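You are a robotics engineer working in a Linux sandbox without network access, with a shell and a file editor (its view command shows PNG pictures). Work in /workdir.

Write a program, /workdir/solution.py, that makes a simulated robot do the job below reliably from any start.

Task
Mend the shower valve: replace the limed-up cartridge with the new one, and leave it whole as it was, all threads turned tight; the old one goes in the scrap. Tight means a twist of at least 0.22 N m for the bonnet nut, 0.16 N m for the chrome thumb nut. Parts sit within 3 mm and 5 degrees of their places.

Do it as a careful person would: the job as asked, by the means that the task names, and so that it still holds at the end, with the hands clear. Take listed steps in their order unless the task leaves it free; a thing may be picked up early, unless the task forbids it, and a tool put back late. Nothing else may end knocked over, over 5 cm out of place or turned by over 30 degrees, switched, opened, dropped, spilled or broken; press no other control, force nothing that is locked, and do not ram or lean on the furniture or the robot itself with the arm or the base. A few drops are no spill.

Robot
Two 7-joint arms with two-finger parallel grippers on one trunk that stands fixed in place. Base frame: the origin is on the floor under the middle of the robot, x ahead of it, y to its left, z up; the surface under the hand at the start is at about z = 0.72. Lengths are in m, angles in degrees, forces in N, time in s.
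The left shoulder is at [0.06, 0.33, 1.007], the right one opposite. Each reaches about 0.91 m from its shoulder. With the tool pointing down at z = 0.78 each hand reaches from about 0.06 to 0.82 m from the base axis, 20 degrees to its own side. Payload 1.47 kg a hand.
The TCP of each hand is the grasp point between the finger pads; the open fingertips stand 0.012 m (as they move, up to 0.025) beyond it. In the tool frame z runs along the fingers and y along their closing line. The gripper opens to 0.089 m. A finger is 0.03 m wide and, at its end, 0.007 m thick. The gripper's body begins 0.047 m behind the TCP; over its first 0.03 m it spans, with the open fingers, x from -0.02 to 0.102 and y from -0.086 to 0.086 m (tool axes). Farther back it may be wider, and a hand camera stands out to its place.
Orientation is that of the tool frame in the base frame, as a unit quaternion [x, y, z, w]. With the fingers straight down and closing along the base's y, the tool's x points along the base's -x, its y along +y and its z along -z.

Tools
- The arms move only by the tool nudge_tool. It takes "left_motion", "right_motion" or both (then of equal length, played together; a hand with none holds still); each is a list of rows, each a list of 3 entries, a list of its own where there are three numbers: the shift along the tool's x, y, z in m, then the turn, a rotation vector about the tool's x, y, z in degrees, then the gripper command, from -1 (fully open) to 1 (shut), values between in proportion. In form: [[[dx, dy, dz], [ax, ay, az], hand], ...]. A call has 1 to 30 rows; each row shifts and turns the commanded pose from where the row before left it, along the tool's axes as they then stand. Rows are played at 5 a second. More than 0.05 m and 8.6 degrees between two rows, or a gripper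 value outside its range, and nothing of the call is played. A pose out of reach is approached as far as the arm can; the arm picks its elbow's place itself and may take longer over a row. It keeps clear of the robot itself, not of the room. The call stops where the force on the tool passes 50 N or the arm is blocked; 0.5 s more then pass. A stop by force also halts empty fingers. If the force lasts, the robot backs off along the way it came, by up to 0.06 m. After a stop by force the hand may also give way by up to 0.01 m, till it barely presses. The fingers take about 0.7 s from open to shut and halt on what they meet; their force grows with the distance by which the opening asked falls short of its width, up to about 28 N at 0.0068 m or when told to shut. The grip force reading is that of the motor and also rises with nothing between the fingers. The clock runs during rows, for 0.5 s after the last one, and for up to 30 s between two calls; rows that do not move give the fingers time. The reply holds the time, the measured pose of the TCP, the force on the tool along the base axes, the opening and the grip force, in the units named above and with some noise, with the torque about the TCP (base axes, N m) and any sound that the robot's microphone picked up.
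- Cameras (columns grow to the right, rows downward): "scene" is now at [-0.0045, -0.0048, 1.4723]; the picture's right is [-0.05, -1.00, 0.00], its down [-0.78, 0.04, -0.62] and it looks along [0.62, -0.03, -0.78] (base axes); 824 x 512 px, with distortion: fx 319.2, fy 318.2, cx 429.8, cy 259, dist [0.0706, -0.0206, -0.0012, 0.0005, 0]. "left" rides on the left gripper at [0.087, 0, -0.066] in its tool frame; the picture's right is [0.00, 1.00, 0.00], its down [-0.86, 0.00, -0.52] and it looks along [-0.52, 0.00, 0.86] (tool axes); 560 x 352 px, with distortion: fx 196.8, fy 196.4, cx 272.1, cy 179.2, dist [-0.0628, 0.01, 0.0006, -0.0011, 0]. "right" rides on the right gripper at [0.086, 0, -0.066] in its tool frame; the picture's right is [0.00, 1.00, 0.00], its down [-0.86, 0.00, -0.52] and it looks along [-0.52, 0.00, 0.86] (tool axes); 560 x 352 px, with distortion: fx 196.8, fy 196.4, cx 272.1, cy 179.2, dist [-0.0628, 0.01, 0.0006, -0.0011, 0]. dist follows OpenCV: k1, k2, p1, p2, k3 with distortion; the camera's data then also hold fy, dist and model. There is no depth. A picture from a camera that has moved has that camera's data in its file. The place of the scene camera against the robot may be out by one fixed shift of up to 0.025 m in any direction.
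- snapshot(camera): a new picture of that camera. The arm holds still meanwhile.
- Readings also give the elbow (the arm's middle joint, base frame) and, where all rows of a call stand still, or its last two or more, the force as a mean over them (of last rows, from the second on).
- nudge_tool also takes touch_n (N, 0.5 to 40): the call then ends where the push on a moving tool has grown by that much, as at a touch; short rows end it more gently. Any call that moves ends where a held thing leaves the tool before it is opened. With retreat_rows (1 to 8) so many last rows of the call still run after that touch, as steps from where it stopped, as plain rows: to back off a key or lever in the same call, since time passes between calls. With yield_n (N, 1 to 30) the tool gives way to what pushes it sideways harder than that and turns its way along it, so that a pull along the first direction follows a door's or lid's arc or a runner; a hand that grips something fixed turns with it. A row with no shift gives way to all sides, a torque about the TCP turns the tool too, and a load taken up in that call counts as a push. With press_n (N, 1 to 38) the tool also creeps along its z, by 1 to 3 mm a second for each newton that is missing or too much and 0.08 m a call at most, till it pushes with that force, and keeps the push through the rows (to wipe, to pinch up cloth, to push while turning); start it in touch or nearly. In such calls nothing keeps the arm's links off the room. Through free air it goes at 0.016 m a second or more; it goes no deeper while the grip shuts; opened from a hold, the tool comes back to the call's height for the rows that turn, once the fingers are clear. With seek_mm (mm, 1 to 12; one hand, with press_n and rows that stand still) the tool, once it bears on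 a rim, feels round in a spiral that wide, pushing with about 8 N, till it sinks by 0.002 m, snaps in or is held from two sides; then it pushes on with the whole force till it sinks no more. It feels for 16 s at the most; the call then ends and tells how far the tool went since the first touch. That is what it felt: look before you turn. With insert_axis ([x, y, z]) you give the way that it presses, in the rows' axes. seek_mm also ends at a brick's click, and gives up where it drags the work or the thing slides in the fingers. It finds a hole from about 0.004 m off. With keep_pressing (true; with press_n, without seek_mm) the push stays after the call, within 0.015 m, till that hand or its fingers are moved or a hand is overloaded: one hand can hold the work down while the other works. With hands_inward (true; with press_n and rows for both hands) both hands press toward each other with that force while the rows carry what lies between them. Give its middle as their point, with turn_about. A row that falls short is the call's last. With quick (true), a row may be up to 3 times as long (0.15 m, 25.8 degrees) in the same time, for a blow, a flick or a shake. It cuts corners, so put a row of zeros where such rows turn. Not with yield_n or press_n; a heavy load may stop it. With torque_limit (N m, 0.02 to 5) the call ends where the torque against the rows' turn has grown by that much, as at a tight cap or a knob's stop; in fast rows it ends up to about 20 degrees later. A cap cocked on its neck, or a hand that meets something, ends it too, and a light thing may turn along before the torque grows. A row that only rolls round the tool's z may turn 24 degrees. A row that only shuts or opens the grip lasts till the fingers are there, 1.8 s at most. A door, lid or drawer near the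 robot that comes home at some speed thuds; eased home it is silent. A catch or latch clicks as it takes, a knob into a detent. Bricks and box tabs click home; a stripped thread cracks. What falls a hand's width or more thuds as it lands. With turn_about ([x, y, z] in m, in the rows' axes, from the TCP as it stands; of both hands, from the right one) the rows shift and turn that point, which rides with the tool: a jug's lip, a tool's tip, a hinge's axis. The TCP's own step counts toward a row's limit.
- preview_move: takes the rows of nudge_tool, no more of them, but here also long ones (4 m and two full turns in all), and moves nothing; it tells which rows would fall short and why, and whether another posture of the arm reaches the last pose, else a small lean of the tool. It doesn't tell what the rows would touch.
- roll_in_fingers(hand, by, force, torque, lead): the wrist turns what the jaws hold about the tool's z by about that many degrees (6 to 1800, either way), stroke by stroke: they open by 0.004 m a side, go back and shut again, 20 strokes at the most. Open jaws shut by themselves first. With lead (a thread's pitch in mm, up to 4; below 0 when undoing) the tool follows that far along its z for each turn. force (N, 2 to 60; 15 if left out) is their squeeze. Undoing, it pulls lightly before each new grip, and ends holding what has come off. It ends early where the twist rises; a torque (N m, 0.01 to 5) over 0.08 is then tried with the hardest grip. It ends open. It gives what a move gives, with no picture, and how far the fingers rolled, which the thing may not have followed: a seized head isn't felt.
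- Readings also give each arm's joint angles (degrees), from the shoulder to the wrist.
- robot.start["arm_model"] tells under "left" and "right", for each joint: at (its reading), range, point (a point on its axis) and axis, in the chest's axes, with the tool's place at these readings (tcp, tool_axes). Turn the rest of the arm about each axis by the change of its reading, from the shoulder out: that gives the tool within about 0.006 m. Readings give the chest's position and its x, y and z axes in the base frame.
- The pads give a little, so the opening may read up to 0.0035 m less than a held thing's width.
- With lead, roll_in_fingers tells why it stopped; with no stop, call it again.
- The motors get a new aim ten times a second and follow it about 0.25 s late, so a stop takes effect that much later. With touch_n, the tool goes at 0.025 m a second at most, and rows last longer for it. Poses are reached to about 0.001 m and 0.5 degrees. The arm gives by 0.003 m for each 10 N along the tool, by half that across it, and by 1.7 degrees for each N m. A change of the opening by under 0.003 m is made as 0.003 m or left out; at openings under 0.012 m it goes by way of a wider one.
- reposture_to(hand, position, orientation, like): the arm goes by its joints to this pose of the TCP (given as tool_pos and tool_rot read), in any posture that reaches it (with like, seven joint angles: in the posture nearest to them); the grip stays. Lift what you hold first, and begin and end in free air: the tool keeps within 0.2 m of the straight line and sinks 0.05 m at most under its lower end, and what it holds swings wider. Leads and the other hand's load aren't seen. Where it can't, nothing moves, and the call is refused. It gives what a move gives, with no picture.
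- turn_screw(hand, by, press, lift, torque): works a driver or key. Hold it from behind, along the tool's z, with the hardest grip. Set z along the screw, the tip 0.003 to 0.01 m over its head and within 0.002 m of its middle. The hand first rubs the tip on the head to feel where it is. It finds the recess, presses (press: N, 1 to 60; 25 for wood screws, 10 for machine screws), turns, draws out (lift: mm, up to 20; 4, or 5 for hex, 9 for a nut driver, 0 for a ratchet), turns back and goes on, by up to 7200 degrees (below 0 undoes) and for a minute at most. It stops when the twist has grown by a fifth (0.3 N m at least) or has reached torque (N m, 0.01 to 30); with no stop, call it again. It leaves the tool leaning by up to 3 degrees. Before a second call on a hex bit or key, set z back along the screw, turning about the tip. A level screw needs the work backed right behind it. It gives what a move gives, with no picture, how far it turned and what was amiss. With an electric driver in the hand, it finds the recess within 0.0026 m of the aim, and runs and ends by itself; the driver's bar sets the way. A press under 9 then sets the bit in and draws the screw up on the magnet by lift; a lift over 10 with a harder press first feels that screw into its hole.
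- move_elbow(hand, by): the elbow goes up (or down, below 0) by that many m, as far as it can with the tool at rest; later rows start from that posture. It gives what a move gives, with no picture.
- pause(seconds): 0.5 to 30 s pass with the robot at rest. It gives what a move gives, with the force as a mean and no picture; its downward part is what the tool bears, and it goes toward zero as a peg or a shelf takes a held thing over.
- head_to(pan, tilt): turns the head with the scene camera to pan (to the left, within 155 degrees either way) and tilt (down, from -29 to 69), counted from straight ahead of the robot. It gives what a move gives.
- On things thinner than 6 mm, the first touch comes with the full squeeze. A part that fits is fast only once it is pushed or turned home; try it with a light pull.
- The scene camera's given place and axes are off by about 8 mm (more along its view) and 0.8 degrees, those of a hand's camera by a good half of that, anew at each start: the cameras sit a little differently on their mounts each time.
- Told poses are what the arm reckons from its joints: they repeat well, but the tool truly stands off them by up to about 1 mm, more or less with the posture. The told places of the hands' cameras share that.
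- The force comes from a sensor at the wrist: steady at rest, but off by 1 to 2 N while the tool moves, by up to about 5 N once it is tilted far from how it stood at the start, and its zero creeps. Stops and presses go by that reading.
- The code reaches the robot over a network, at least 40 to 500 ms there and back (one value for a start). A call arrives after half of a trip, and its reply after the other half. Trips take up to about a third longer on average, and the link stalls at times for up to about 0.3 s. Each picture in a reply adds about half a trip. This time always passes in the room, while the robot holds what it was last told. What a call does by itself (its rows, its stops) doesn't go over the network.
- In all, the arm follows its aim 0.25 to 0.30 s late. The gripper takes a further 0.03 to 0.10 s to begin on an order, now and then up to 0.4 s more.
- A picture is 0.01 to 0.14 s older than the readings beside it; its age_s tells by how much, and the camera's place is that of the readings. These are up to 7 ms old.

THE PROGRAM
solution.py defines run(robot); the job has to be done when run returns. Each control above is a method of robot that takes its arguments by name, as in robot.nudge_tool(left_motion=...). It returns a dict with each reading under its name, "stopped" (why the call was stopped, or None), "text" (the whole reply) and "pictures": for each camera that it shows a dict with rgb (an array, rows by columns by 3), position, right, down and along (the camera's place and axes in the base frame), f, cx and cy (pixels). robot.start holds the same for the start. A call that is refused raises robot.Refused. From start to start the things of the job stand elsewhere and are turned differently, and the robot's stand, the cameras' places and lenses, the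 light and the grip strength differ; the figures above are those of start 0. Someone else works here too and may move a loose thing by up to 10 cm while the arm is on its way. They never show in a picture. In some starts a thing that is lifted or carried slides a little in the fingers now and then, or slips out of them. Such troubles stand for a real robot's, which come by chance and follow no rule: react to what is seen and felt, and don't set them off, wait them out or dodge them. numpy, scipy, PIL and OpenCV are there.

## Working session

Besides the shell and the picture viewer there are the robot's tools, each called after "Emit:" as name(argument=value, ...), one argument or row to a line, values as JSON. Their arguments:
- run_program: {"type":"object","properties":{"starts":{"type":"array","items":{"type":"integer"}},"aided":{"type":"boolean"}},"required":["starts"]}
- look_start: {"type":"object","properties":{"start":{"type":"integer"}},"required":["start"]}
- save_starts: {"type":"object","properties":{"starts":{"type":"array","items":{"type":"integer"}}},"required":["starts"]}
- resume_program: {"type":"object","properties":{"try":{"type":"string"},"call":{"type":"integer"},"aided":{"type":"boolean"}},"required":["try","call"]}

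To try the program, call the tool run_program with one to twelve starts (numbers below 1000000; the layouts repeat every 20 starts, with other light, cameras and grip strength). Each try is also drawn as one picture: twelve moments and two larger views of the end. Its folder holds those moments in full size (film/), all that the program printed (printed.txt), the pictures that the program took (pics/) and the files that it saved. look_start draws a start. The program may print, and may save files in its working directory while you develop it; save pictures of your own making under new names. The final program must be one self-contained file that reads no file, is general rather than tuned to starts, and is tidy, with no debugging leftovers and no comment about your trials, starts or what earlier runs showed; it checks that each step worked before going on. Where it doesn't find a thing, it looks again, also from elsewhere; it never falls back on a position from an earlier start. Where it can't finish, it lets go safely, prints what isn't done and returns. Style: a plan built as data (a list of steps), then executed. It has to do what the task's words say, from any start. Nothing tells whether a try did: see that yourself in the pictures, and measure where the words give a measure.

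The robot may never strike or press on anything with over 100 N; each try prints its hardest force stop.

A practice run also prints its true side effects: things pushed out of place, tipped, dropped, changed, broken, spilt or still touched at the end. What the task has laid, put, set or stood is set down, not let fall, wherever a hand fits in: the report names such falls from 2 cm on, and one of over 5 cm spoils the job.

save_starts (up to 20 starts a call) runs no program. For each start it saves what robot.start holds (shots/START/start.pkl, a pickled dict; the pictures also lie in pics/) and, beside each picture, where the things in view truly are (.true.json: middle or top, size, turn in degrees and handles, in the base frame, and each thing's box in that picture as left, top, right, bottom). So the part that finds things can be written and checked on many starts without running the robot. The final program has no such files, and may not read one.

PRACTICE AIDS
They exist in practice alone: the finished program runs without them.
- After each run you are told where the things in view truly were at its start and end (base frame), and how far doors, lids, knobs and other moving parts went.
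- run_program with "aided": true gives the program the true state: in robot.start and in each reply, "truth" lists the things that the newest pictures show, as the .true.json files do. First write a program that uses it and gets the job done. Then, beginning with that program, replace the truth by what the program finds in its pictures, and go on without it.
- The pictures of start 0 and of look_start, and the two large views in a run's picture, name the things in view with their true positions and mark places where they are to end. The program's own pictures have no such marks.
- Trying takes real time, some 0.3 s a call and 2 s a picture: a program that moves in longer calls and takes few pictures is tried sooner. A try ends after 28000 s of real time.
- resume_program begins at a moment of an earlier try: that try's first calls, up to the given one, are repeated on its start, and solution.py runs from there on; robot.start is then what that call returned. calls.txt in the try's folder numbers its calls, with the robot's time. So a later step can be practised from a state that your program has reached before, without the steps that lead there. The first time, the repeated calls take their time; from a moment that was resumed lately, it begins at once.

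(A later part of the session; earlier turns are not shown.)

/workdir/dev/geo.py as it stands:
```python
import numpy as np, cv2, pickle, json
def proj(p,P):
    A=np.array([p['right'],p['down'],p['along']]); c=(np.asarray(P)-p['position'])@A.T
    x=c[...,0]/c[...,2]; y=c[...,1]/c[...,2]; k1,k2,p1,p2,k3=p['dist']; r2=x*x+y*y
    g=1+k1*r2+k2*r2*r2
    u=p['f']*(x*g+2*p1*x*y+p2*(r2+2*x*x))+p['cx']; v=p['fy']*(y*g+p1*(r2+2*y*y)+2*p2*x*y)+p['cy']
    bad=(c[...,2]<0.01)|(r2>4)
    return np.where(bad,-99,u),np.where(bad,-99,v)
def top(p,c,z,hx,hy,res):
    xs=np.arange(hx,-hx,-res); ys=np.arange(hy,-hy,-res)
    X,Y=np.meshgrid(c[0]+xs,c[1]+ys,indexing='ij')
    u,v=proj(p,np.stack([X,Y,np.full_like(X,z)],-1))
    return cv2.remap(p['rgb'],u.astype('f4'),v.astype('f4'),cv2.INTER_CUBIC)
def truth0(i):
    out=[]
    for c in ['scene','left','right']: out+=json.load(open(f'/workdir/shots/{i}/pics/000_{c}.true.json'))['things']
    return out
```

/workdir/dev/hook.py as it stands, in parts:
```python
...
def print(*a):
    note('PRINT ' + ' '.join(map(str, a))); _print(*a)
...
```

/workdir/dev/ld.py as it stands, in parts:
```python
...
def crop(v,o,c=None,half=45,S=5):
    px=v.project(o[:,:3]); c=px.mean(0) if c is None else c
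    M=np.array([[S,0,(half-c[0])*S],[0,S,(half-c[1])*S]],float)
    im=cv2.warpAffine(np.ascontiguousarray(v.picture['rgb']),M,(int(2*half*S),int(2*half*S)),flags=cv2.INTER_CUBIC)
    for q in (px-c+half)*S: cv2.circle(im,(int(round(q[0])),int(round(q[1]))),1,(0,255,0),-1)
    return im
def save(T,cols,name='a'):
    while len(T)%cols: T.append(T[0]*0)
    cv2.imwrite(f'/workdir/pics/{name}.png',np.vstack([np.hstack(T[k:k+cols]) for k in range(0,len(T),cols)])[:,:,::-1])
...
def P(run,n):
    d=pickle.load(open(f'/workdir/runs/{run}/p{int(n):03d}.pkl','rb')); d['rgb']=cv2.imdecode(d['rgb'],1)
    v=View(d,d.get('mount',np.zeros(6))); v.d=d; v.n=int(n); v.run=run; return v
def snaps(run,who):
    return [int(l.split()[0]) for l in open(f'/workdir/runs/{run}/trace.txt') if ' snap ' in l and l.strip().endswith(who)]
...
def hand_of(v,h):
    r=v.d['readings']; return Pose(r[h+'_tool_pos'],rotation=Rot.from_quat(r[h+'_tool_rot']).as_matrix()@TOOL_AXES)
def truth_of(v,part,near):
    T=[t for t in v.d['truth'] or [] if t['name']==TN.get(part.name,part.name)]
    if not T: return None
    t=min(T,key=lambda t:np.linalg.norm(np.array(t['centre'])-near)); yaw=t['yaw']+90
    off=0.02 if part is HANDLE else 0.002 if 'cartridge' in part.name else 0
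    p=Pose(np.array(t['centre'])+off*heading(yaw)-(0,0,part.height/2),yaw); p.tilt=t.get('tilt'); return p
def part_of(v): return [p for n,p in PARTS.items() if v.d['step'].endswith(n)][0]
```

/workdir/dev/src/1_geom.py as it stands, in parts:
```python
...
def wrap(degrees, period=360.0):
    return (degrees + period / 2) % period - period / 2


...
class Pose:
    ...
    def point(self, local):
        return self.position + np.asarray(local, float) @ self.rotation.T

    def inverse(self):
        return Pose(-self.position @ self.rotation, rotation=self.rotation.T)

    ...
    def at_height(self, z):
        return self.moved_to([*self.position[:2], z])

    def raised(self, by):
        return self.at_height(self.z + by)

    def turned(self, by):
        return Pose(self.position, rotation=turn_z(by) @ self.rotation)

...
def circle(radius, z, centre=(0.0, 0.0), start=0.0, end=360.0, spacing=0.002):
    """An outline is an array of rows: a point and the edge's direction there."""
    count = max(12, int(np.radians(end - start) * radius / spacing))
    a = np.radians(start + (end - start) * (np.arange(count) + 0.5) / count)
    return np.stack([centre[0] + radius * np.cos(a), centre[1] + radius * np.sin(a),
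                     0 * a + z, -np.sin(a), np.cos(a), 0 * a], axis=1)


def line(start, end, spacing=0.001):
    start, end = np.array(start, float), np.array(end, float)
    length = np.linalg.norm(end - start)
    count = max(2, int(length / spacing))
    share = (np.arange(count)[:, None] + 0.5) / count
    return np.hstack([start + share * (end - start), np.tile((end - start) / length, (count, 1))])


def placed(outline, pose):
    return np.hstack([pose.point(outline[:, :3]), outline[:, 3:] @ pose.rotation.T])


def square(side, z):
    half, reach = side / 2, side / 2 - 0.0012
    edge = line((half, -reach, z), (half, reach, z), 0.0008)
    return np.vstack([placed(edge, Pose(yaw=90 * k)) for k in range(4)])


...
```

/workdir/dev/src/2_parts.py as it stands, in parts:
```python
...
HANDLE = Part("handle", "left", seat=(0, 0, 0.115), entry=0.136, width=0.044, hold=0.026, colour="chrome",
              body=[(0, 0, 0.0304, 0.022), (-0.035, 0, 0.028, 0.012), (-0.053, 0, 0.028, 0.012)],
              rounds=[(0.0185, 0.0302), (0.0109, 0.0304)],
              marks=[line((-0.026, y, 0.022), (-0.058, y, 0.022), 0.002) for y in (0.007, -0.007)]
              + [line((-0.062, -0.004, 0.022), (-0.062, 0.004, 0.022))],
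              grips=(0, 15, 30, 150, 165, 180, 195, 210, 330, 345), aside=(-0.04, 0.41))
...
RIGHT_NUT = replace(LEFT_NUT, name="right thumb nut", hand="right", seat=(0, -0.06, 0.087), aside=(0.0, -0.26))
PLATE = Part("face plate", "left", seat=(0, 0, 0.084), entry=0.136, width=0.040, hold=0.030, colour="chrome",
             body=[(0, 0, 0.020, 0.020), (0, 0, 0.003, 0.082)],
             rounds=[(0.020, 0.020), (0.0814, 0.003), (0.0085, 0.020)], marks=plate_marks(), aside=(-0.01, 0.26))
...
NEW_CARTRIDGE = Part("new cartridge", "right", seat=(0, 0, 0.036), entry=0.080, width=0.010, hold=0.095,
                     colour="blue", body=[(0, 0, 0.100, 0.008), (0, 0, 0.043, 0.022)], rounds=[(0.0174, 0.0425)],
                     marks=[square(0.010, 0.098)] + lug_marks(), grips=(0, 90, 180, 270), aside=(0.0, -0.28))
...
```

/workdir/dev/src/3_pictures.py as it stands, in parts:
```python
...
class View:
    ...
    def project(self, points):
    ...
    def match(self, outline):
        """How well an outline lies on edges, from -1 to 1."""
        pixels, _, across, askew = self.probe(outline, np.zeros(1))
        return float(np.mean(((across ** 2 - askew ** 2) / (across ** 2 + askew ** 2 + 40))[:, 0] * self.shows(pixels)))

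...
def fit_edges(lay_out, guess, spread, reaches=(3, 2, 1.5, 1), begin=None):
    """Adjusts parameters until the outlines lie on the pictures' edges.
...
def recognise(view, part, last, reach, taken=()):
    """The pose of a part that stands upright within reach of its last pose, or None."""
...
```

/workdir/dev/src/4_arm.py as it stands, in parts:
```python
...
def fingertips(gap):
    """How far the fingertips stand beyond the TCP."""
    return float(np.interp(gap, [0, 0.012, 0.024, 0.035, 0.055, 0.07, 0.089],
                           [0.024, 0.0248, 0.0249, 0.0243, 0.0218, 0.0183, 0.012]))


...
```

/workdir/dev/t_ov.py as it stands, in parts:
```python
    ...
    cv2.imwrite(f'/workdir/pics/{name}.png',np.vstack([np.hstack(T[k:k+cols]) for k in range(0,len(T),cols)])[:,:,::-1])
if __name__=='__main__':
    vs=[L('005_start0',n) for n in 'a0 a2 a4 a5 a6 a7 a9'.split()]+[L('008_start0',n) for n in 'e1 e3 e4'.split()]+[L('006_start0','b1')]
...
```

```bash
cd /workdir && cat runs/017_start20/printed.txt | cut -c1-110 | sed 's/gap 0.0//; s/F \[.*\] nut/nut/' | paste - - | head -40
```

```text
open hand 75.3 Tz -0.01 652 nut None []	shut hand 75.3 Tz -0.01 548 nut None []
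fwd hand 73.9 Tz 0.33 548 nut None []	fwd hand 72.0 Tz 0.35 548 nut None []
fwd hand 70.0 Tz 0.38 548 nut None []	fwd hand 68.0 Tz 0.37 548 nut None []
fwd hand 66.1 Tz 0.38 548 nut None []	fwd hand 64.0 Tz 0.42 548 nut None []
fwd hand 62.1 Tz 0.39 548 nut None []	fwd hand 59.7 Tz 0.21 544 nut None []
fwd hand 57.4 Tz 0.12 540 nut None []	fwd hand 55.5 Tz 0.10 536 nut None []
fwd hand 53.5 Tz 0.10 532 nut None []	fwd hand 52.5 Tz 0.69 532 nut None []
fwd hand 50.7 Tz 0.79 536 nut None []	fwd hand 48.6 Tz 0.82 540 nut None []
fwd hand 46.7 Tz 0.68 544 nut None []	fwd hand 44.8 Tz 0.72 544 nut None []
fwd hand 42.5 Tz 0.60 548 nut None []	fwd hand 40.6 Tz 0.65 548 nut None []
fwd hand 38.4 Tz 0.47 548 nut None []	fwd hand 36.2 Tz 0.53 548 nut None []
fwd hand 33.7 Tz 0.34 548 nut None []	fwd hand 32.2 Tz 0.41 548 nut None []
open hand 31.1 Tz -0.01 652 nut None []	shut hand 31.1 Tz -0.01 544 nut None []
back hand 32.4 Tz -0.41 544 nut None []	back hand 34.6 Tz -0.40 544 nut None []
back hand 36.4 Tz -0.39 544 nut None []	back hand 38.7 Tz -0.37 544 nut None []
back hand 40.7 Tz -0.35 544 nut None []	back hand 42.8 Tz -0.30 544 nut None []
back hand 44.8 Tz -0.27 544 nut None []	back hand 46.7 Tz -0.24 544 nut None []
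back hand 48.8 Tz -0.22 544 nut None []	back hand 51.1 Tz -0.18 544 nut None []
back hand 53.0 Tz -0.15 544 nut None []	back hand 54.9 Tz -0.12 544 nut None []
back hand 56.9 Tz -0.08 544 nut None []	back hand 59.2 Tz -0.05 544 nut None []
back hand 61.3 Tz -0.03 544 nut None []	back hand 63.2 Tz -0.04 544 nut None []
back hand 65.1 Tz -0.04 544 nut None []	back hand 67.2 Tz -0.04 544 nut None []
back hand 69.2 Tz -0.05 544 nut None []	back hand 71.0 Tz -0.03 544 nut None []
back hand 73.0 Tz -0.04 544 nut None []	back hand 75.0 Tz -0.04 544 nut None []
open hand 75.2 Tz -0.01 652 nut None []	shut hand 75.2 Tz -0.01 544 nut None []
fwd hand 73.3 Tz 0.04 544 nut None []	fwd hand 71.4 Tz 0.03 544 nut None []
fwd hand 69.5 Tz 0.04 544 nut None []	fwd hand 67.3 Tz 0.04 544 nut None []
fwd hand 65.3 Tz 0.03 544 nut None []	fwd hand 63.5 Tz 0.04 544 nut None []
fwd hand 61.4 Tz 0.04 544 nut None []	fwd hand 59.2 Tz 0.04 544 nut None []
fwd hand 57.4 Tz 0.07 544 nut None []	fwd hand 55.4 Tz 0.10 544 nut None []
fwd hand 53.6 Tz 0.13 544 nut None []	fwd hand 51.7 Tz 0.16 544 nut None []
fwd hand 49.7 Tz 0.19 544 nut None []	fwd hand 47.5 Tz 0.22 544 nut None []
fwd hand 45.9 Tz 0.23 544 nut None []	fwd hand 43.6 Tz 0.29 544 nut None []
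fwd hand 41.7 Tz 0.32 544 nut None []	fwd hand 39.9 Tz 0.33 544 nut None []
fwd hand 38.0 Tz 0.34 544 nut None []	fwd hand 35.9 Tz 0.38 544 nut None []
fwd hand 34.0 Tz 0.32 544 nut None []	fwd hand 31.9 Tz 0.27 540 nut None []
open hand 31.3 Tz -0.02 648 nut None []	
```

```bash
cd /workdir/dev && cat > t_h.py <<'E'
from ld import *
T=[]
for s in range(20,32):
    run=f'015_start{s}'
    for n in snaps(run,'look_for'):
        v=P(run,n)
        if not v.d['step'].endswith('handle'): continue
        h=hand_of(v,'left'); t=truth_of(v,HANDLE,h.position)
        if t is None: continue
        t=t.at_height(v.d['table']); p=recognise(v,HANDLE,t,0.02)
        if p is None: print(s,n,'none'); continue
        print(s,n,'g %.0f err %.1f %.1f yaw %.1f'%(wrap(h.yaw-t.yaw),*(p.position-t.position)[:2]*1000,wrap(p.yaw-t.yaw)))
        if len(T)<6: T.append(crop(v,placed(HANDLE.outline,Pose(p.position,t.yaw)),half=60,S=4))
save(T,3)
E
python3 t_h.py
```

```text
20 404 g 150 err -1.2 -1.4 yaw -3.7
21 443 g 150 err 0.4 -0.5 yaw 3.9
22 385 g 30 err 0.1 -0.3 yaw 3.5
22 408 g 34 err -0.2 -0.7 yaw 3.3
23 472 g 150 err 0.4 0.7 yaw 4.0
24 461 g 30 err -0.0 -0.9 yaw 2.7
24 481 g 37 err 0.1 -1.0 yaw -0.4
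25 406 g 150 err 0.9 -0.6 yaw -3.3
26 449 g 150 err -0.5 -0.0 yaw -1.0
27 412 g 32 err -0.3 -1.6 yaw 4.1
27 432 g 35 err -0.1 -1.5 yaw 3.8
27 450 g 36 err -0.5 -1.5 yaw 0.2
27 473 g 33 err -0.2 -1.4 yaw 3.0
28 394 g 30 err 0.6 0.6 yaw 3.5
29 393 g 150 err 1.8 -0.6 yaw 2.1
30 384 g 150 err 0.8 -1.0 yaw -3.1
31 463 g 150 err -0.4 -0.6 yaw -0.6
```

View /workdir/pics/a.png

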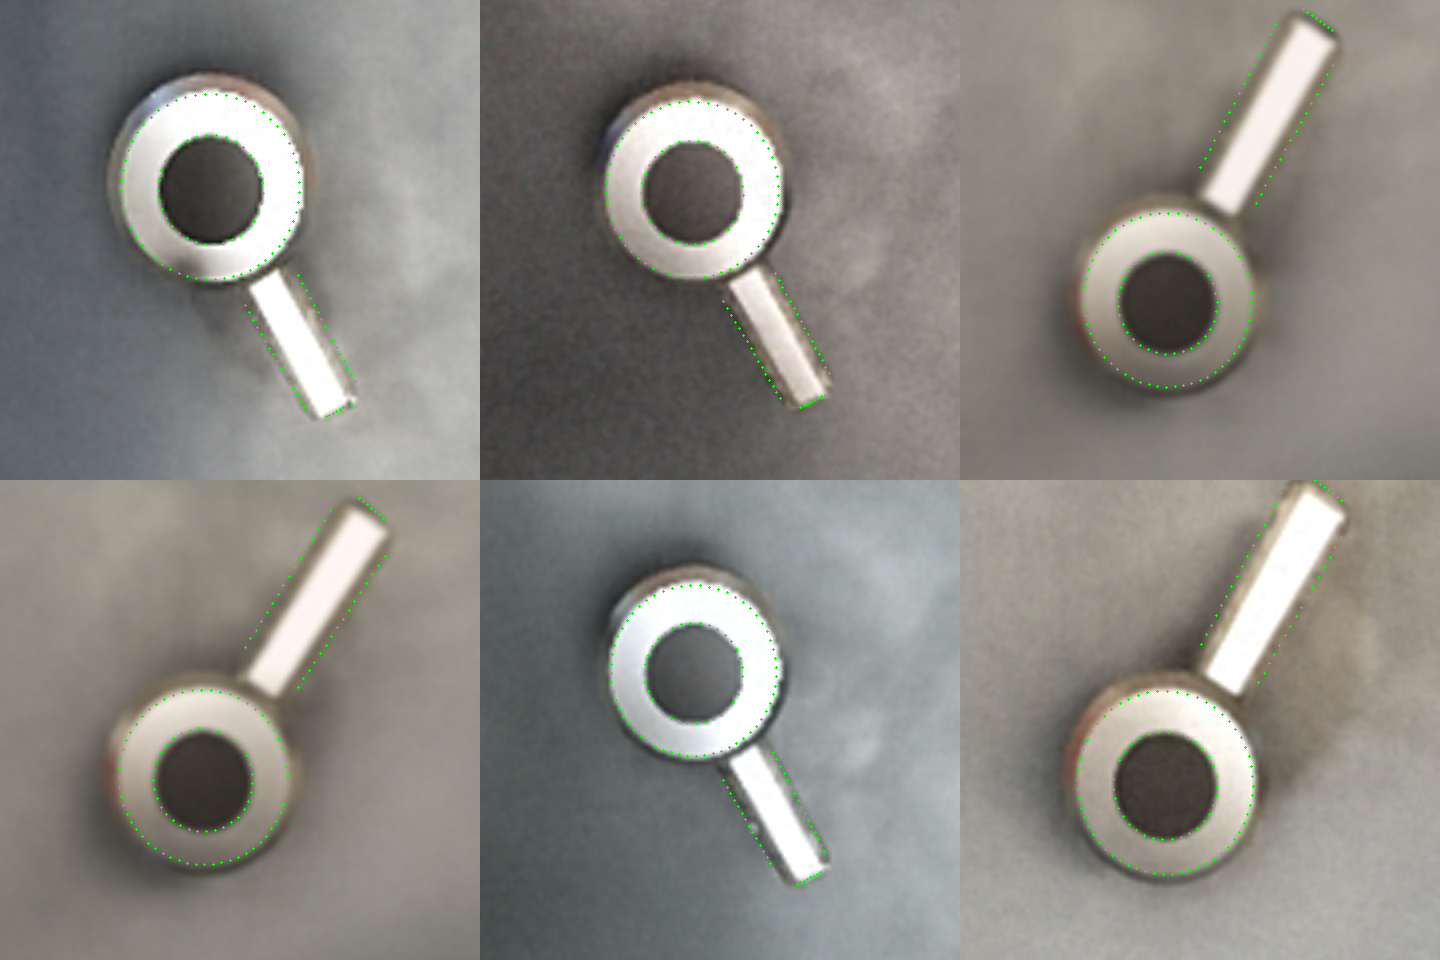

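```bash
cd /workdir/dev && cat > t_h2.py <<'E'
from ld import *
D=[]
for s in range(20,32):
    run=f'015_start{s}'
    for n in snaps(run,'look_for'):
        v=P(run,n)
        if not v.d['step'].endswith('handle'): continue
        h=hand_of(v,'left'); t=truth_of(v,HANDLE,h.position)
        if t is None: continue
        t=t.at_height(v.d['table']); p=recognise(v,HANDLE,t,0.02)
        D.append((s,n,v,Pose(p.position,t.yaw)))
def marks(w,z,z2,e): return np.vstack([line((-0.026,y,z),(-0.058,y,z2),0.002) for y in (w,-w)]+[line((-e,-0.003,z2),(-e,0.003,z2))])
f,seen=fit_edges(lambda q:[(v,placed(marks(*q),p)) for _,_,v,p in D],[0.0042,0.025,0.025,0.061],[0.001,0.004,0.004,0.002])
print(f,seen)
H=replace(HANDLE,marks=[marks(*f)])
for s,n,v,t in D:
    p=recognise(v,H,t.turned(20),0.02); print(s,n,'%.1f'%wrap(p.yaw-t.yaw),end='; ')
E
python3 t_h2.py
```

```text
[0.00395996 0.02497371 0.02492371 0.05993396] 0.8544891640866873
20 404 -0.4; 21 443 0.7; 22 385 -0.5; 22 408 -0.2; 23 472 1.1; 24 461 -0.6; 24 481 -0.2; 25 406 0.0; 26 449 0.7; 27 412 0.0; 27 432 0.1; 27 450 0.3; 27 473 -0.6; 28 394 -0.5; 29 393 -1.0; 30 384 0.8; 31 463 0.1; 
```

```bash
cd /workdir/dev && python3 - <<'E'
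import re
s=open('src/2_parts.py').read()
s=s.replace("""marks=[line((-0.026, y, 0.022), (-0.058, y, 0.022), 0.002) for y in (0.007, -0.007)]
              + [line((-0.062, -0.004, 0.022), (-0.062, 0.004, 0.022))],""","""marks=[line((-0.026, y, 0.025), (-0.058, y, 0.025), 0.002) for y in (0.004, -0.004)]
              + [line((-0.06, -0.003, 0.025), (-0.06, 0.003, 0.025))],""")
open('src/2_parts.py','w').write(s)
E
cat t_slid.py; cat > t_ih.py <<'E'
from ld import *
T=[]
for s in (20,27):
    run=f'015_start{s}'; done=set()
    for n in snaps(run,'seen_in_hand')[1::2]:
        v=P(run,n); part=part_of(v)
        if part.name in done or part is RIGHT_NUT: continue
        done.add(part.name)
        h=hand_of(v,part.hand); held=Pose(v.d['held'][1],rotation=v.d['held'][2])
        T.append(crop(v,placed(part.outline,h@held),c=v.project(h.point([0,0,-0.02])),half=75,S=2.4))
save(T,4)
E
python3 t_ih.py
```

```text
from ld import *
for run in sys.argv[1:]:
    S=snaps(run,'seen_in_hand'); tr=open(f'/workdir/runs/{run}/trace.txt').read()
    for n in S:
        m=re.search(r'\n%d snap[^\n]*\n(?: +T [^\n]*\n)* +\* slid ([\d.]+)'%n,tr)
        if not m: continue
        a,b=P(run,S[S.index(n)-1]),P(run,n); part=part_of(a); rel=[]
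        for v in (a,b):
            h=hand_of(v,part.hand); t=truth_of(v,part,h.position)
            if t is None: break
            r=h.inverse()@t; rel.append([*(r.position*1000),wrap(r.yaw),t.tilt])
        if len(rel)<2: print(run,n,part.name,'no truth'); continue
        d=np.subtract(rel[1],rel[0]); s=float(m.group(1))
        if s>1.2 or np.abs(d[:3]).max()>1.6 or rel[1][4]>2: print(run[4:],a.n,n,part.name,'slid',s,'true d',d.round(1),'rel',np.round(rel[1],1))
```

View /workdir/pics/a.png

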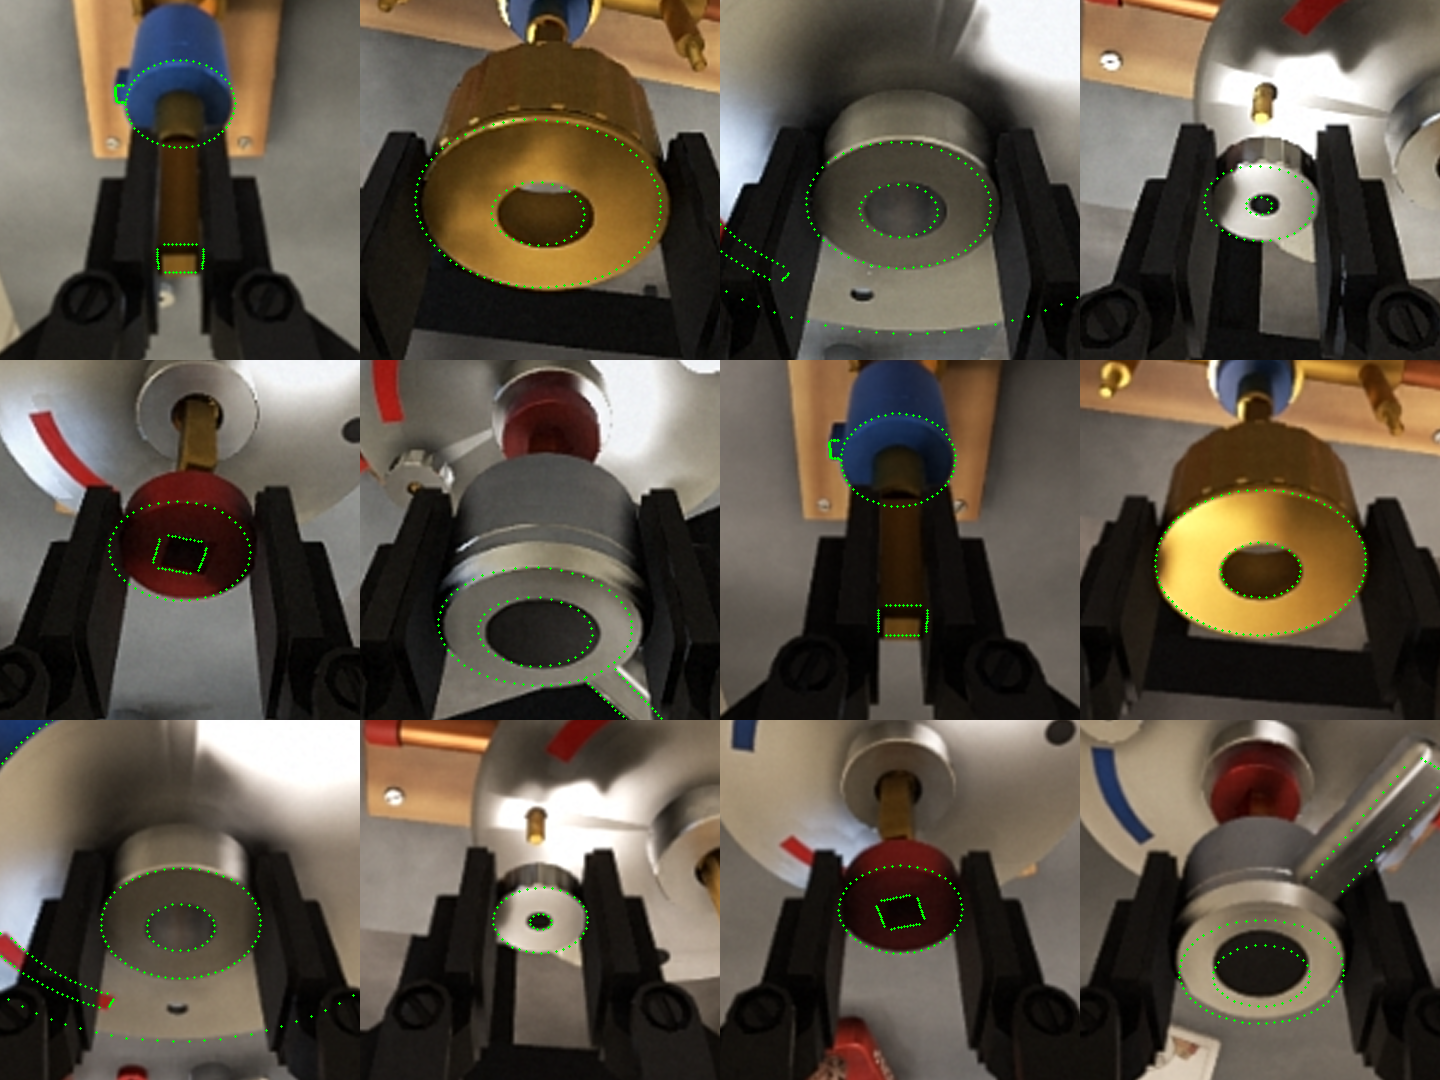

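```bash
cd /workdir/dev && python3 t_slid.py $(cd ../runs; ls -d 015_*); grep -n -B12 -A14 "left the tool" ../runs/015_start24/trace.txt | cut -c1-250 | head -50
```

```text
start21 199 201 new cartridge slid 0.25 true d [ 0.6 -1.8  0.6  0.2  0. ] rel [ -0.   -0.8 -95.6  89.8   0. ]
start21 227 229 bonnet nut slid 1.37 true d [-2.9  0.1  0.1  0.3  0. ] rel [  -1.5   -0.5  -37.9 -107.8    0. ]
start21 246 248 bonnet nut slid 2.05 true d [-1.6 -0.3 -1.3  2.6  0. ] rel [  -0.3   -0.7  -38.7 -101.4    0. ]
start21 379 381 left thumb nut slid 0.19 true d [-2.2 -0.6 -0.   0.4  0. ] rel [  -0.6   -1.1  -26.2 -104.5    0. ]
start22 398 400 handle slid 2.73 true d [0.  0.5 0.1 0.3 0. ] rel [  0.4   0.3 -26.9 -34.    0. ]
start23 206 208 new cartridge slid 2.34 true d [-0.4  0.4 -4.6  0.   0. ] rel [  0.1   0.1 -99.7  90.    0. ]
start24 205 207 new cartridge slid 2.76 true d [ 0.5  0.5 -5.   0.5  0. ] rel [   0.8    0.5 -100.4   90.1    0. ]
start24 244 246 new cartridge slid 2.12 true d [ 1.3  0.6 -2.2 -0.2  0. ] rel [  0.5   0.1 -97.2  89.7   0. ]
start24 294 296 bonnet nut slid 0.9 true d [-1.9 -0.6 -0.8 -0.7  1. ] rel [ -1.2  -0.6 -39.1 -78.7   1. ]
start24 402 404 left thumb nut slid 0.14 true d [-2.2  0.3 -0.3 -0.4  0. ] rel [ -1.2  -0.1 -27.8 -90.7   0. ]
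start24 471 473 handle slid 1.4 true d [-0.2  0.1 -2.2 -0.6  3. ] rel [  1.1   0.2 -29.  -33.6   3. ]
start26 206 208 new cartridge slid 1.46 true d [-6.000e-01 -2.000e-01  3.000e-01 -3.594e+02  0.000e+00] rel [  -0.7   -0.2  -95.1 -179.9    0. ]
start26 250 252 bonnet nut slid 1.28 true d [ 1.7  1.3 -0.7  0.4  0. ] rel [  1.    1.2 -38.   72.5   0. ]
start27 347 349 left thumb nut slid 0.07 true d [-2.3 -0.5 -0.7 -0.1  1. ] rel [ -0.8  -0.8 -27.3 -90.1   1. ]
start27 422 424 handle slid 2.75 true d [ 0.9 -0.1 -3.5 -0.2  4. ] rel [  1.3   0.1 -29.9 -34.1   4. ]
start27 440 442 handle slid 2.54 true d [ 0.1 -0.8 -0.1  0.3  0. ] rel [  1.1  -0.3 -26.4 -33.5   0. ]
start27 463 465 handle slid 1.59 true d [-0.4  0.3 -0.5  0.4  0. ] rel [  1.3   0.3 -27.3 -33.5   0. ]
start29 213 215 bonnet nut slid 1.08 true d [-1.6 -0.1 -1.3 -0.6  0. ] rel [ -0.4  -0.5 -39.3 104.2   0. ]
start31 263 265 bonnet nut slid 0.22 true d [-1.7 -0.2 -0.6  0.5  0. ] rel [  -1.3   -0.9  -38.7 -105.3    0. ]
start31 330 332 right thumb nut slid 2.71 true d [ 0.1 -1.1 -0.3  0.2  0. ] rel [  -0.7   -0.6  -27.  -135.     0. ]
start31 348 350 right thumb nut slid 2.74 true d [ 0.  -0.5  0.5 -0.   0. ] rel [  -0.5   -0.2  -26.3 -133.8    1. ]
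270-217 t910 r fit>grip>travel p 0.3352 -0.3193 0.8705 e 0.2 -0.0 -89.0 F 0.0 0.0 -0.2 Tz 0.03 g 0.0240 0 j7 -84 
271-218 t911 r fit>grip>settle p 0.3353 -0.3195 0.8516 e 0.0 0.2 -89.1 F -0.1 0.0 -0.5 Tz 0.02 g 0.0240 0 j7 -85 
272-219 t912 r fit>grip>settle p 0.3361 -0.3196 0.8518 e 0.2 -0.0 -89.0 F -0.2 0.1 -0.5 Tz 0.03 g 0.0240 0 j7 -85 
273-220 t913 r fit>grip>settle p 0.3359 -0.3185 0.8506 e 0.0 0.0 -89.0 F 0.0 0.0 -0.6 Tz 0.03 g 0.0240 0 j7 -84 
274-221 t914 r fit>grip>settle p 0.3350 -0.3196 0.8508 e 0.2 -0.0 -89.0 F 0.0 0.0 -0.5 Tz 0.02 g 0.0240 0 j7 -85 
275-222 t917 r fit>grip>feel p 0.3351 -0.3196 0.8159 e 0.0 0.0 -89.0 F 0.0 -0.1 -0.2 Tz 0.03 g 0.0240 0 j7 -85 
276-223 t918 r fit>grip>settle p 0.3352 -0.3195 0.8149 e 0.2 -0.0 -89.0 F -0.2 0.1 -0.2 Tz 0.04 g 0.0240 0 j7 -85 
277-224 t919 r fit>grip>settle p 0.3352 -0.3186 0.8152 e 0.2 -0.0 -89.1 F -0.2 0.3 -0.2 Tz 0.03 g 0.0240 0 j7 -84 
278-225 t920 r fit>grip>settle p 0.3361 -0.3195 0.8149 e 0.2 -0.0 -89.0 F -0.5 -0.2 -0.5 Tz 0.03 g 0.0240 0 j7 -85 
279-226 t921 r fit>grip>settle p 0.3353 -0.3185 0.8161 e 0.2 -0.0 -89.0 F -0.1 0.4 -0.5 Tz 0.03 g 0.0240 0 j7 -84 
280-227 t923 r fit>grip>jaws p 0.3352 -0.3186 0.8159 e 0.2 -0.0 -89.0 F 0.0 0.0 -0.5 Tz 0.03 g 0.0100 28 j7 -84 
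281-228 snap right _run_code>fit>seen_in_hand
282:229 t926 r _run_code>fit>travel p 0.3443 -0.2370 0.9370 e -0.0 -0.2 -89.0 F -0.5 0.3 -0.3 Tz 0.02 g 0.0000 21 j7 -73 heard: thud | stopped in row 10 (right hand): the held thing left the tool; the commanded pose is now the measured one
283-        T new cartridge 0.337 -0.308 0.770 y-89 t0
284-      * PRINT fit the new cartridge: the new cartridge slipped out of the fingers
285-230 t927 r _run_code>back_off>jaws p 0.3444 -0.2366 0.9371 e 0.1 -0.2 -89.0 F -0.1 0.3 -0.6 Tz 0.03 g 0.0140 0 j7 -73 
286-231 t930 r _run_code>back_off>feel p 0.3441 -0.2368 0.9772 e 0.1 -0.2 -89.0 F 0.1 0.0 -0.4 Tz 0.02 g 0.0140 0 j7 -73 
287-232 t933 r locate>look_for>travel p 0.3458 -0.3136 0.8598 e -0.0 -0.2 -89.0 F -0.1 0.0 -0.2 Tz 0.03 g 0.0140 0 j7 -83 
288-233 snap right _l>locate>look_for
289-234 t935 r locate>look_for>travel p 0.3404 -0.3839 0.8602 e 0.2 -0.0 -89.6 F 0.0 0.1 -0.2 Tz 0.03 g 0.0140 0 j7 -92 
290-235 snap right _l>locate>look_for
291-      * located new cartridge 0.3393 -0.3079 yaw 2.1
292-236 t937 r fit>grip>jaws p 0.3403 -0.3836 0.8602 e 0.1 -0.1 -89.6 F 0.0 0.0 -0.1 Tz 0.03 g 0.0260 0 j7 -92 
293-237 t939 r fit>grip>travel p 0.3393 -0.3075 0.8699 e 0.1 -0.1 -87.8 F -0.2 0.1 -0.4 Tz 0.02 g 0.0260 0 j7 -83 
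294-238 t940 r fit>grip>settle p 0.3394 -0.3077 0.8511 e 0.0 0.0 -87.9 F -0.2 0.5 -0.2 Tz 0.03 g 0.0260 0 j7 -83 
295-239 t943 r fit>grip>feel p 0.3394 -0.3078 0.8158 e 0.2 -0.0 -87.9 F 0.1 0.2 -0.4 Tz 0.04 g 0.0260 0 j7 -83 
296-240 t944 r fit>grip>settle p 0.3393 -0.3076 0.8147 e 0.2 -0.0 -87.9 F -0.2 0.4 -0.2 Tz 0.03 g 0.0260 0 j7 -83 
```

```bash
cd /workdir/dev && cat > t_ih2.py <<'E'
from ld import *
def edges_of(part):
    if 'cartridge' in part.name: return np.vstack([circle(0.0174,0.0425,spacing=0.003),square(0.010,0.098)])
    if part is PLATE: return np.vstack([circle(0.020,0.020),circle(0.0085,0.020)])
    return part.outline
def measure(view,hand,held,part,lo=-0.004):
    outline=edges_of(part)
    def shifted(p): return Pose(p[:3],rotation=Rot.from_euler('y',p[3],True).as_matrix())
    def laid(p): return placed(outline,hand@shifted(p)@held)
    deepest=part.height-part.hold+fingertips(part.width)
    guess=max(([0,y,z,0] for y in (-0.001,0,0.001) for z in np.arange(0.003,-deepest,-0.0005)),key=lambda p:view.match(laid(p)))
    fit,seen=fit_edges(lambda p:[(view,laid(p))],guess,(0.0001,0.001,0.001,2.0 if part is HANDLE else 0.01),(2,1.5,1))
    return fit,seen,view.match(laid(fit))
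if __name__=='__main__':
  R={}
  for s in range(20,32):
    run=f'015_start{s}'; S=snaps(run,'seen_in_hand')
    for a,b in zip(S,S[1:]):
        if b-a!=2: continue
        out=[]
        for n in (a,b):
            v=P(run,n); part=part_of(v); h=hand_of(v,part.hand); held=Pose(v.d['held'][1],rotation=v.d['held'][2])
            t=truth_of(v,part,h.position); f,seen,m=measure(v,h,held,part)
            out.append((f,seen,m,(h.inverse()@t).z-held.z if t else np.nan,t.tilt if t else np.nan))
        (f0,s0,m0,z0,_),(f1,s1,m1,z1,tl)=out
        R.setdefault(part.name,[]).append('%d: %.1f %.1f (%.1f)%s %.2f/%.2f'%(s,f0[2]*1e3,(f1[2]-f0[2])*1e3,(z1-z0)*1e3,' p%.1f %.1f(%.0f)'%(f0[3],f1[3],tl) if part is HANDLE else '',s1,m1))
  for k,v in R.items(): print(k,' | '.join(v))
E
python3 t_ih2.py
```

```text
new cartridge 20: 0.3 0.0 (-0.1) 0.57/0.47 | 21: -0.0 0.6 (0.6) 0.55/0.53 | 22: 0.0 -0.6 (-1.0) 0.55/0.47 | 23: 0.7 -4.9 (-4.6) 0.74/0.54 | 23: 0.5 0.8 (-0.1) 0.45/0.41 | 23: -0.3 0.9 (0.6) 0.32/0.44 | 24: 2.0 -6.6 (-5.0) 0.58/0.44 | 24: 0.4 -1.5 (-2.2) 0.38/0.42 | 24: 0.9 0.0 (0.1) 0.58/0.43 | 25: 0.4 -0.2 (0.2) 0.70/0.51 | 26: 1.2 0.4 (0.3) 0.32/0.37 | 26: 0.4 -0.8 (-0.7) 0.47/0.46 | 27: 0.6 0.0 (0.0) 0.48/0.47 | 28: 0.8 -0.5 (-0.3) 0.55/0.58 | 30: -0.2 -0.2 (0.4) 0.37/0.41 | 31: -8.9 9.5 (-0.4) 0.41/0.52 | 31: 0.5 0.6 (0.9) 0.38/0.32
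bonnet nut 20: 0.3 0.3 (-0.4) 0.87/0.88 | 21: 0.2 0.1 (0.1) 0.86/0.82 | 21: 0.2 -1.3 (-1.3) 0.86/0.84 | 21: 0.5 0.8 (0.4) 0.90/0.83 | 22: 0.5 -0.5 (-1.1) 0.80/0.94 | 23: 0.5 0.5 (0.4) 0.77/0.89 | 24: 0.5 -0.3 (-0.8) 0.76/0.85 | 25: -0.3 0.2 (-0.4) 0.92/0.90 | 26: 0.7 -0.3 (-0.7) 0.90/0.81 | 26: 0.3 -0.2 (-0.1) 0.91/0.84 | 27: 0.4 0.3 (-0.4) 0.90/0.92 | 28: 0.1 -0.5 (-0.0) 0.62/0.79 | 29: -0.8 0.4 (-1.3) 0.77/0.78 | 30: 0.3 0.2 (0.1) 0.88/0.81 | 31: 0.0 0.3 (-0.6) 0.88/0.85
face plate 20: 0.5 -0.2 (0.5) 0.60/0.74 | 21: 0.5 -0.0 (0.3) 0.87/0.74 | 22: -0.1 -0.4 (-0.2) 0.79/0.66 | 23: -0.7 1.3 (0.4) 0.74/0.63 | 24: 0.1 0.8 (0.4) 0.86/0.79 | 25: -0.6 0.5 (0.6) 0.80/0.67 | 26: 0.0 0.2 (0.4) 0.83/0.79 | 27: -0.1 0.4 (-0.5) 0.83/0.71 | 28: 0.4 0.4 (-0.3) 0.91/0.80 | 29: 0.2 0.6 (-0.2) 0.92/0.72 | 30: -0.8 0.3 (0.8) 0.65/0.65 | 31: 0.3 0.2 (0.6) 0.68/0.75
right thumb nut 20: -0.1 0.2 (0.3) 0.98/0.97 | 21: -0.2 -0.2 (-0.6) 0.74/0.66 | 22: -0.3 0.1 (0.6) 0.98/0.98 | 23: -0.5 0.1 (-0.3) 0.88/0.93 | 24: -0.0 -0.3 (-0.0) 0.90/0.85 | 25: -0.7 0.2 (0.2) 0.80/0.85 | 26: -0.4 0.2 (0.1) 0.81/0.80 | 27: -0.2 0.7 (0.7) 0.98/0.98 | 28: -0.3 0.1 (-0.0) 0.84/0.82 | 29: -0.3 0.5 (0.1) 0.86/0.78 | 30: -0.4 0.4 (-0.1) 0.83/0.80 | 31: -5.5 -0.2 (-0.3) 0.35/0.51 | 31: -5.5 0.8 (0.5) 0.37/0.52 | 31: -5.6 -0.0 (-0.4) 0.39/0.56
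left thumb nut 20: -0.5 0.2 (-0.0) 0.63/0.78 | 21: -0.1 -0.3 (-0.0) 0.86/0.72 | 22: -0.4 -0.6 (-0.3) 0.86/0.94 | 23: -0.7 -0.1 (0.2) 0.78/0.76 | 24: 0.2 -1.0 (-0.3) 0.73/0.51 | 25: -1.1 0.0 (-0.0) 0.92/0.86 | 26: -0.2 -0.5 (-0.4) 0.84/0.69 | 27: -0.2 -0.2 (-0.7) 0.86/0.86 | 28: 0.2 0.0 (-0.4) 0.71/0.60 | 29: 0.3 -0.8 (-0.7) 0.73/0.65 | 30: -0.4 -0.1 (0.4) 0.71/0.59 | 31: 0.3 -0.7 (-0.3) 0.66/0.60
stop ring 20: -0.8 0.6 (0.2) 0.75/0.61 | 21: -0.7 0.6 (-0.7) 0.64/0.55 | 22: -0.9 -0.0 (0.2) 0.70/0.68 | 23: -0.9 0.6 (-0.2) 0.66/0.50 | 24: -0.7 -0.1 (-1.0) 0.81/0.75 | 25: -1.0 -0.1 (-0.5) 0.61/0.65 | 26: -0.5 0.5 (-0.2) 0.71/0.60 | 27: -1.0 1.0 (-0.4) 0.63/0.57 | 28: -0.7 0.0 (-0.7) 0.71/0.56 | 29: -0.6 -0.5 (-0.0) 0.59/0.53 | 30: -0.7 0.4 (-0.6) 0.69/0.71 | 31: -0.5 -0.5 (-0.2) 0.63/0.51
handle 20: -0.1 0.4 (0.3) p-0.3 -0.8(0) 0.72/0.75 | 21: -0.1 0.3 (0.0) p-0.6 -0.6(0) 0.63/0.65 | 22: -0.5 0.4 (0.1) p-1.3 -1.0(0) 0.50/0.67 | 22: 0.3 0.1 (-0.0) p-1.0 -0.5(0) 0.53/0.68 | 23: 0.2 0.2 (0.0) p-0.1 -0.4(0) 0.67/0.70 | 24: -0.0 -1.8 (-2.2) p-0.9 -3.2(3) 0.56/0.69 | 24: 0.0 -0.1 (-0.1) p-0.9 -1.0(0) 0.63/0.72 | 25: -0.3 -0.3 (0.1) p-0.3 -0.8(0) 0.71/0.76 | 26: -0.1 0.3 (0.5) p-0.9 -1.1(0) 0.65/0.69 | 27: 0.0 -2.2 (-3.5) p-0.4 -1.8(4) 0.41/0.56 | 27: -0.2 0.7 (-0.1) p-0.9 -0.5(0) 0.73/0.76 | 27: -0.0 -0.1 (-0.5) p-0.8 -0.5(0) 0.72/0.77 | 27: 0.0 0.1 (-0.7) p-0.9 -1.0(0) 0.76/0.78 | 28: -0.1 0.1 (-0.4) p-0.9 -0.6(0) 0.66/0.76 | 29: -0.1 0.7 (1.1) p-0.6 -1.3(0) 0.58/0.79 | 30: -0.8 0.8 (0.3) p-0.9 -1.1(0) 0.73/0.76 | 31: -0.2 0.0 (0.6) p-1.1 -1.5(0) 0.73/0.77
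```

```bash
cd /workdir/dev && cat > t_ih3.py <<'E'
from ld import *
import t_ih2
def variant(kind,part,held):
    a=-held.yaw+180   # direction of the camera in the part's frame
    foot=circle(0.0174,0.0,start=a-75,end=a+75,spacing=0.0015)
    top=circle(0.0174,0.0425,spacing=0.003)
    far=np.vstack([circle(0.0174,0.0425,start=a+s*115-40,end=a+s*115+40,spacing=0.0015) for s in (1,-1)])
    return {0:part.outline,1:np.vstack([foot,top]),2:np.vstack([foot,far]),3:np.vstack([foot,part.outline])}[kind]
for kind in range(4):
  row=[];T=[]
  for s in range(20,32):
    run=f'015_start{s}'
    for n in snaps(run,'seen_in_hand'):
        v=P(run,n); part=part_of(v)
        if part is not NEW_CARTRIDGE: continue
        h=hand_of(v,part.hand); held=Pose(v.d['held'][1],rotation=v.d['held'][2]); t=truth_of(v,part,h.position)
        o=variant(kind,part,held); t_ih2.edges_of=lambda p:o
        f,seen,m=t_ih2.measure(v,h,held,part)
        row.append(((f[2]-((h.inverse()@t).z-held.z))*1e3,seen,m))
        if len(T)<16 and n%2==0: T.append(crop(v,placed(o,h@held.raised(f[2])),c=v.project(h.point([0,0,-0.05])),half=60,S=1.5))
  r=np.array(row); print(kind,r[:,0].round(1).tolist(),'seen min %.2f mean %.2f match min %.2f mean %.2f'%(r[:,1].min(),r[:,1].mean(),r[:,2].min(),r[:,2].mean()))
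  if kind==2: save(T,8)
E
python3 t_ih3.py
```

```text
0 [0.6, 0.7, 0.6, 0.6, 0.3, 0.8, 0.9, 0.9, 0.9, 1.8, 0.0, 0.0, -0.2, 0.1, 0.4, 0.7, 1.3, 1.2, 1.0, 0.9, 0.4, -4.4, -5.0, 0.4, 0.2, 0.8, 0.9, 1.1, 1.4, 1.4, 1.1, -0.2, -1.5, -8.5, 1.4, 0.7, 0.4] seen min 0.26 mean 0.57 match min 0.26 mean 0.48
1 [0.3, 3.4, 0.8, 1.2, -0.1, 0.7, 0.9, 1.7, 1.0, 2.5, 0.5, 0.6, -0.5, 0.7, 0.1, 0.6, 1.7, 1.6, 2.0, 0.9, 0.4, 0.9, 2.4, -0.5, 3.6, 2.4, 1.5, 1.2, 1.4, 1.7, 3.1, -1.0, -1.4, -28.9, -17.9, 0.1, 2.3] seen min 0.23 mean 0.61 match min 0.27 mean 0.55
2 [0.3, 2.5, -7.7, 2.3, -0.7, 1.6, 1.5, 0.2, 1.6, 3.4, 0.6, 2.3, -0.6, 0.9, -0.1, 1.1, 0.7, 0.8, 2.8, 0.8, 1.2, -1.3, 2.0, -0.4, 2.7, -2.9, 2.6, -0.0, 0.7, 1.4, 2.4, -0.4, 0.2, -28.6, -16.8, 2.9, 2.4] seen min 0.28 mean 0.59 match min 0.29 mean 0.54
3 [0.6, 0.7, 0.6, 0.6, 0.3, 0.9, 1.2, 0.9, 1.0, 1.8, 0.1, 0.1, -0.2, 0.3, 0.5, 0.7, 1.4, 1.2, 1.1, 0.9, 0.5, 1.1, 2.7, 0.5, 0.3, 0.8, 0.9, 1.2, 1.4, 1.4, 1.4, -0.1, -0.7, -14.6, -18.1, 0.9, 0.6] seen min 0.31 mean 0.60 match min 0.25 mean 0.51
```

View /workdir/pics/a.png

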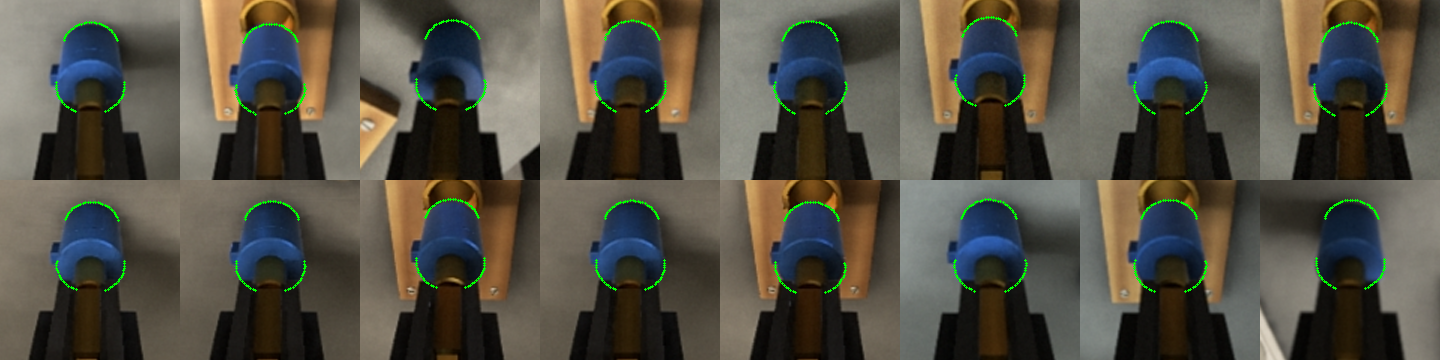

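```bash
cd /workdir/dev && cat > t_ih4.py <<'E'
from ld import *
T=[]
for s in (21,22,23,24,26,28,30):
    run=f'015_start{s}'
    for n in snaps(run,'seen_in_hand')[:2]:
        v=P(run,n); part=part_of(v)
        h=hand_of(v,part.hand); held=Pose(v.d['held'][1],rotation=v.d['held'][2]); t=truth_of(v,part,h.position)
        dz=(h.inverse()@t).z-held.z
        v.picture['rgb']=(255*(v.picture['rgb']/255.)**0.6).astype(np.uint8)
        o=np.vstack([square(0.010,0.098)[::3],circle(0.0075,0.060)])
        im=crop(v,placed(o,h@held.raised(dz)),c=v.project(h.point([0,0,-0.012])),half=50,S=4.2)
        T.append(im[:,110:310])
save(T,7)
E
python3 t_ih4.py
```

```text
(no output)
```

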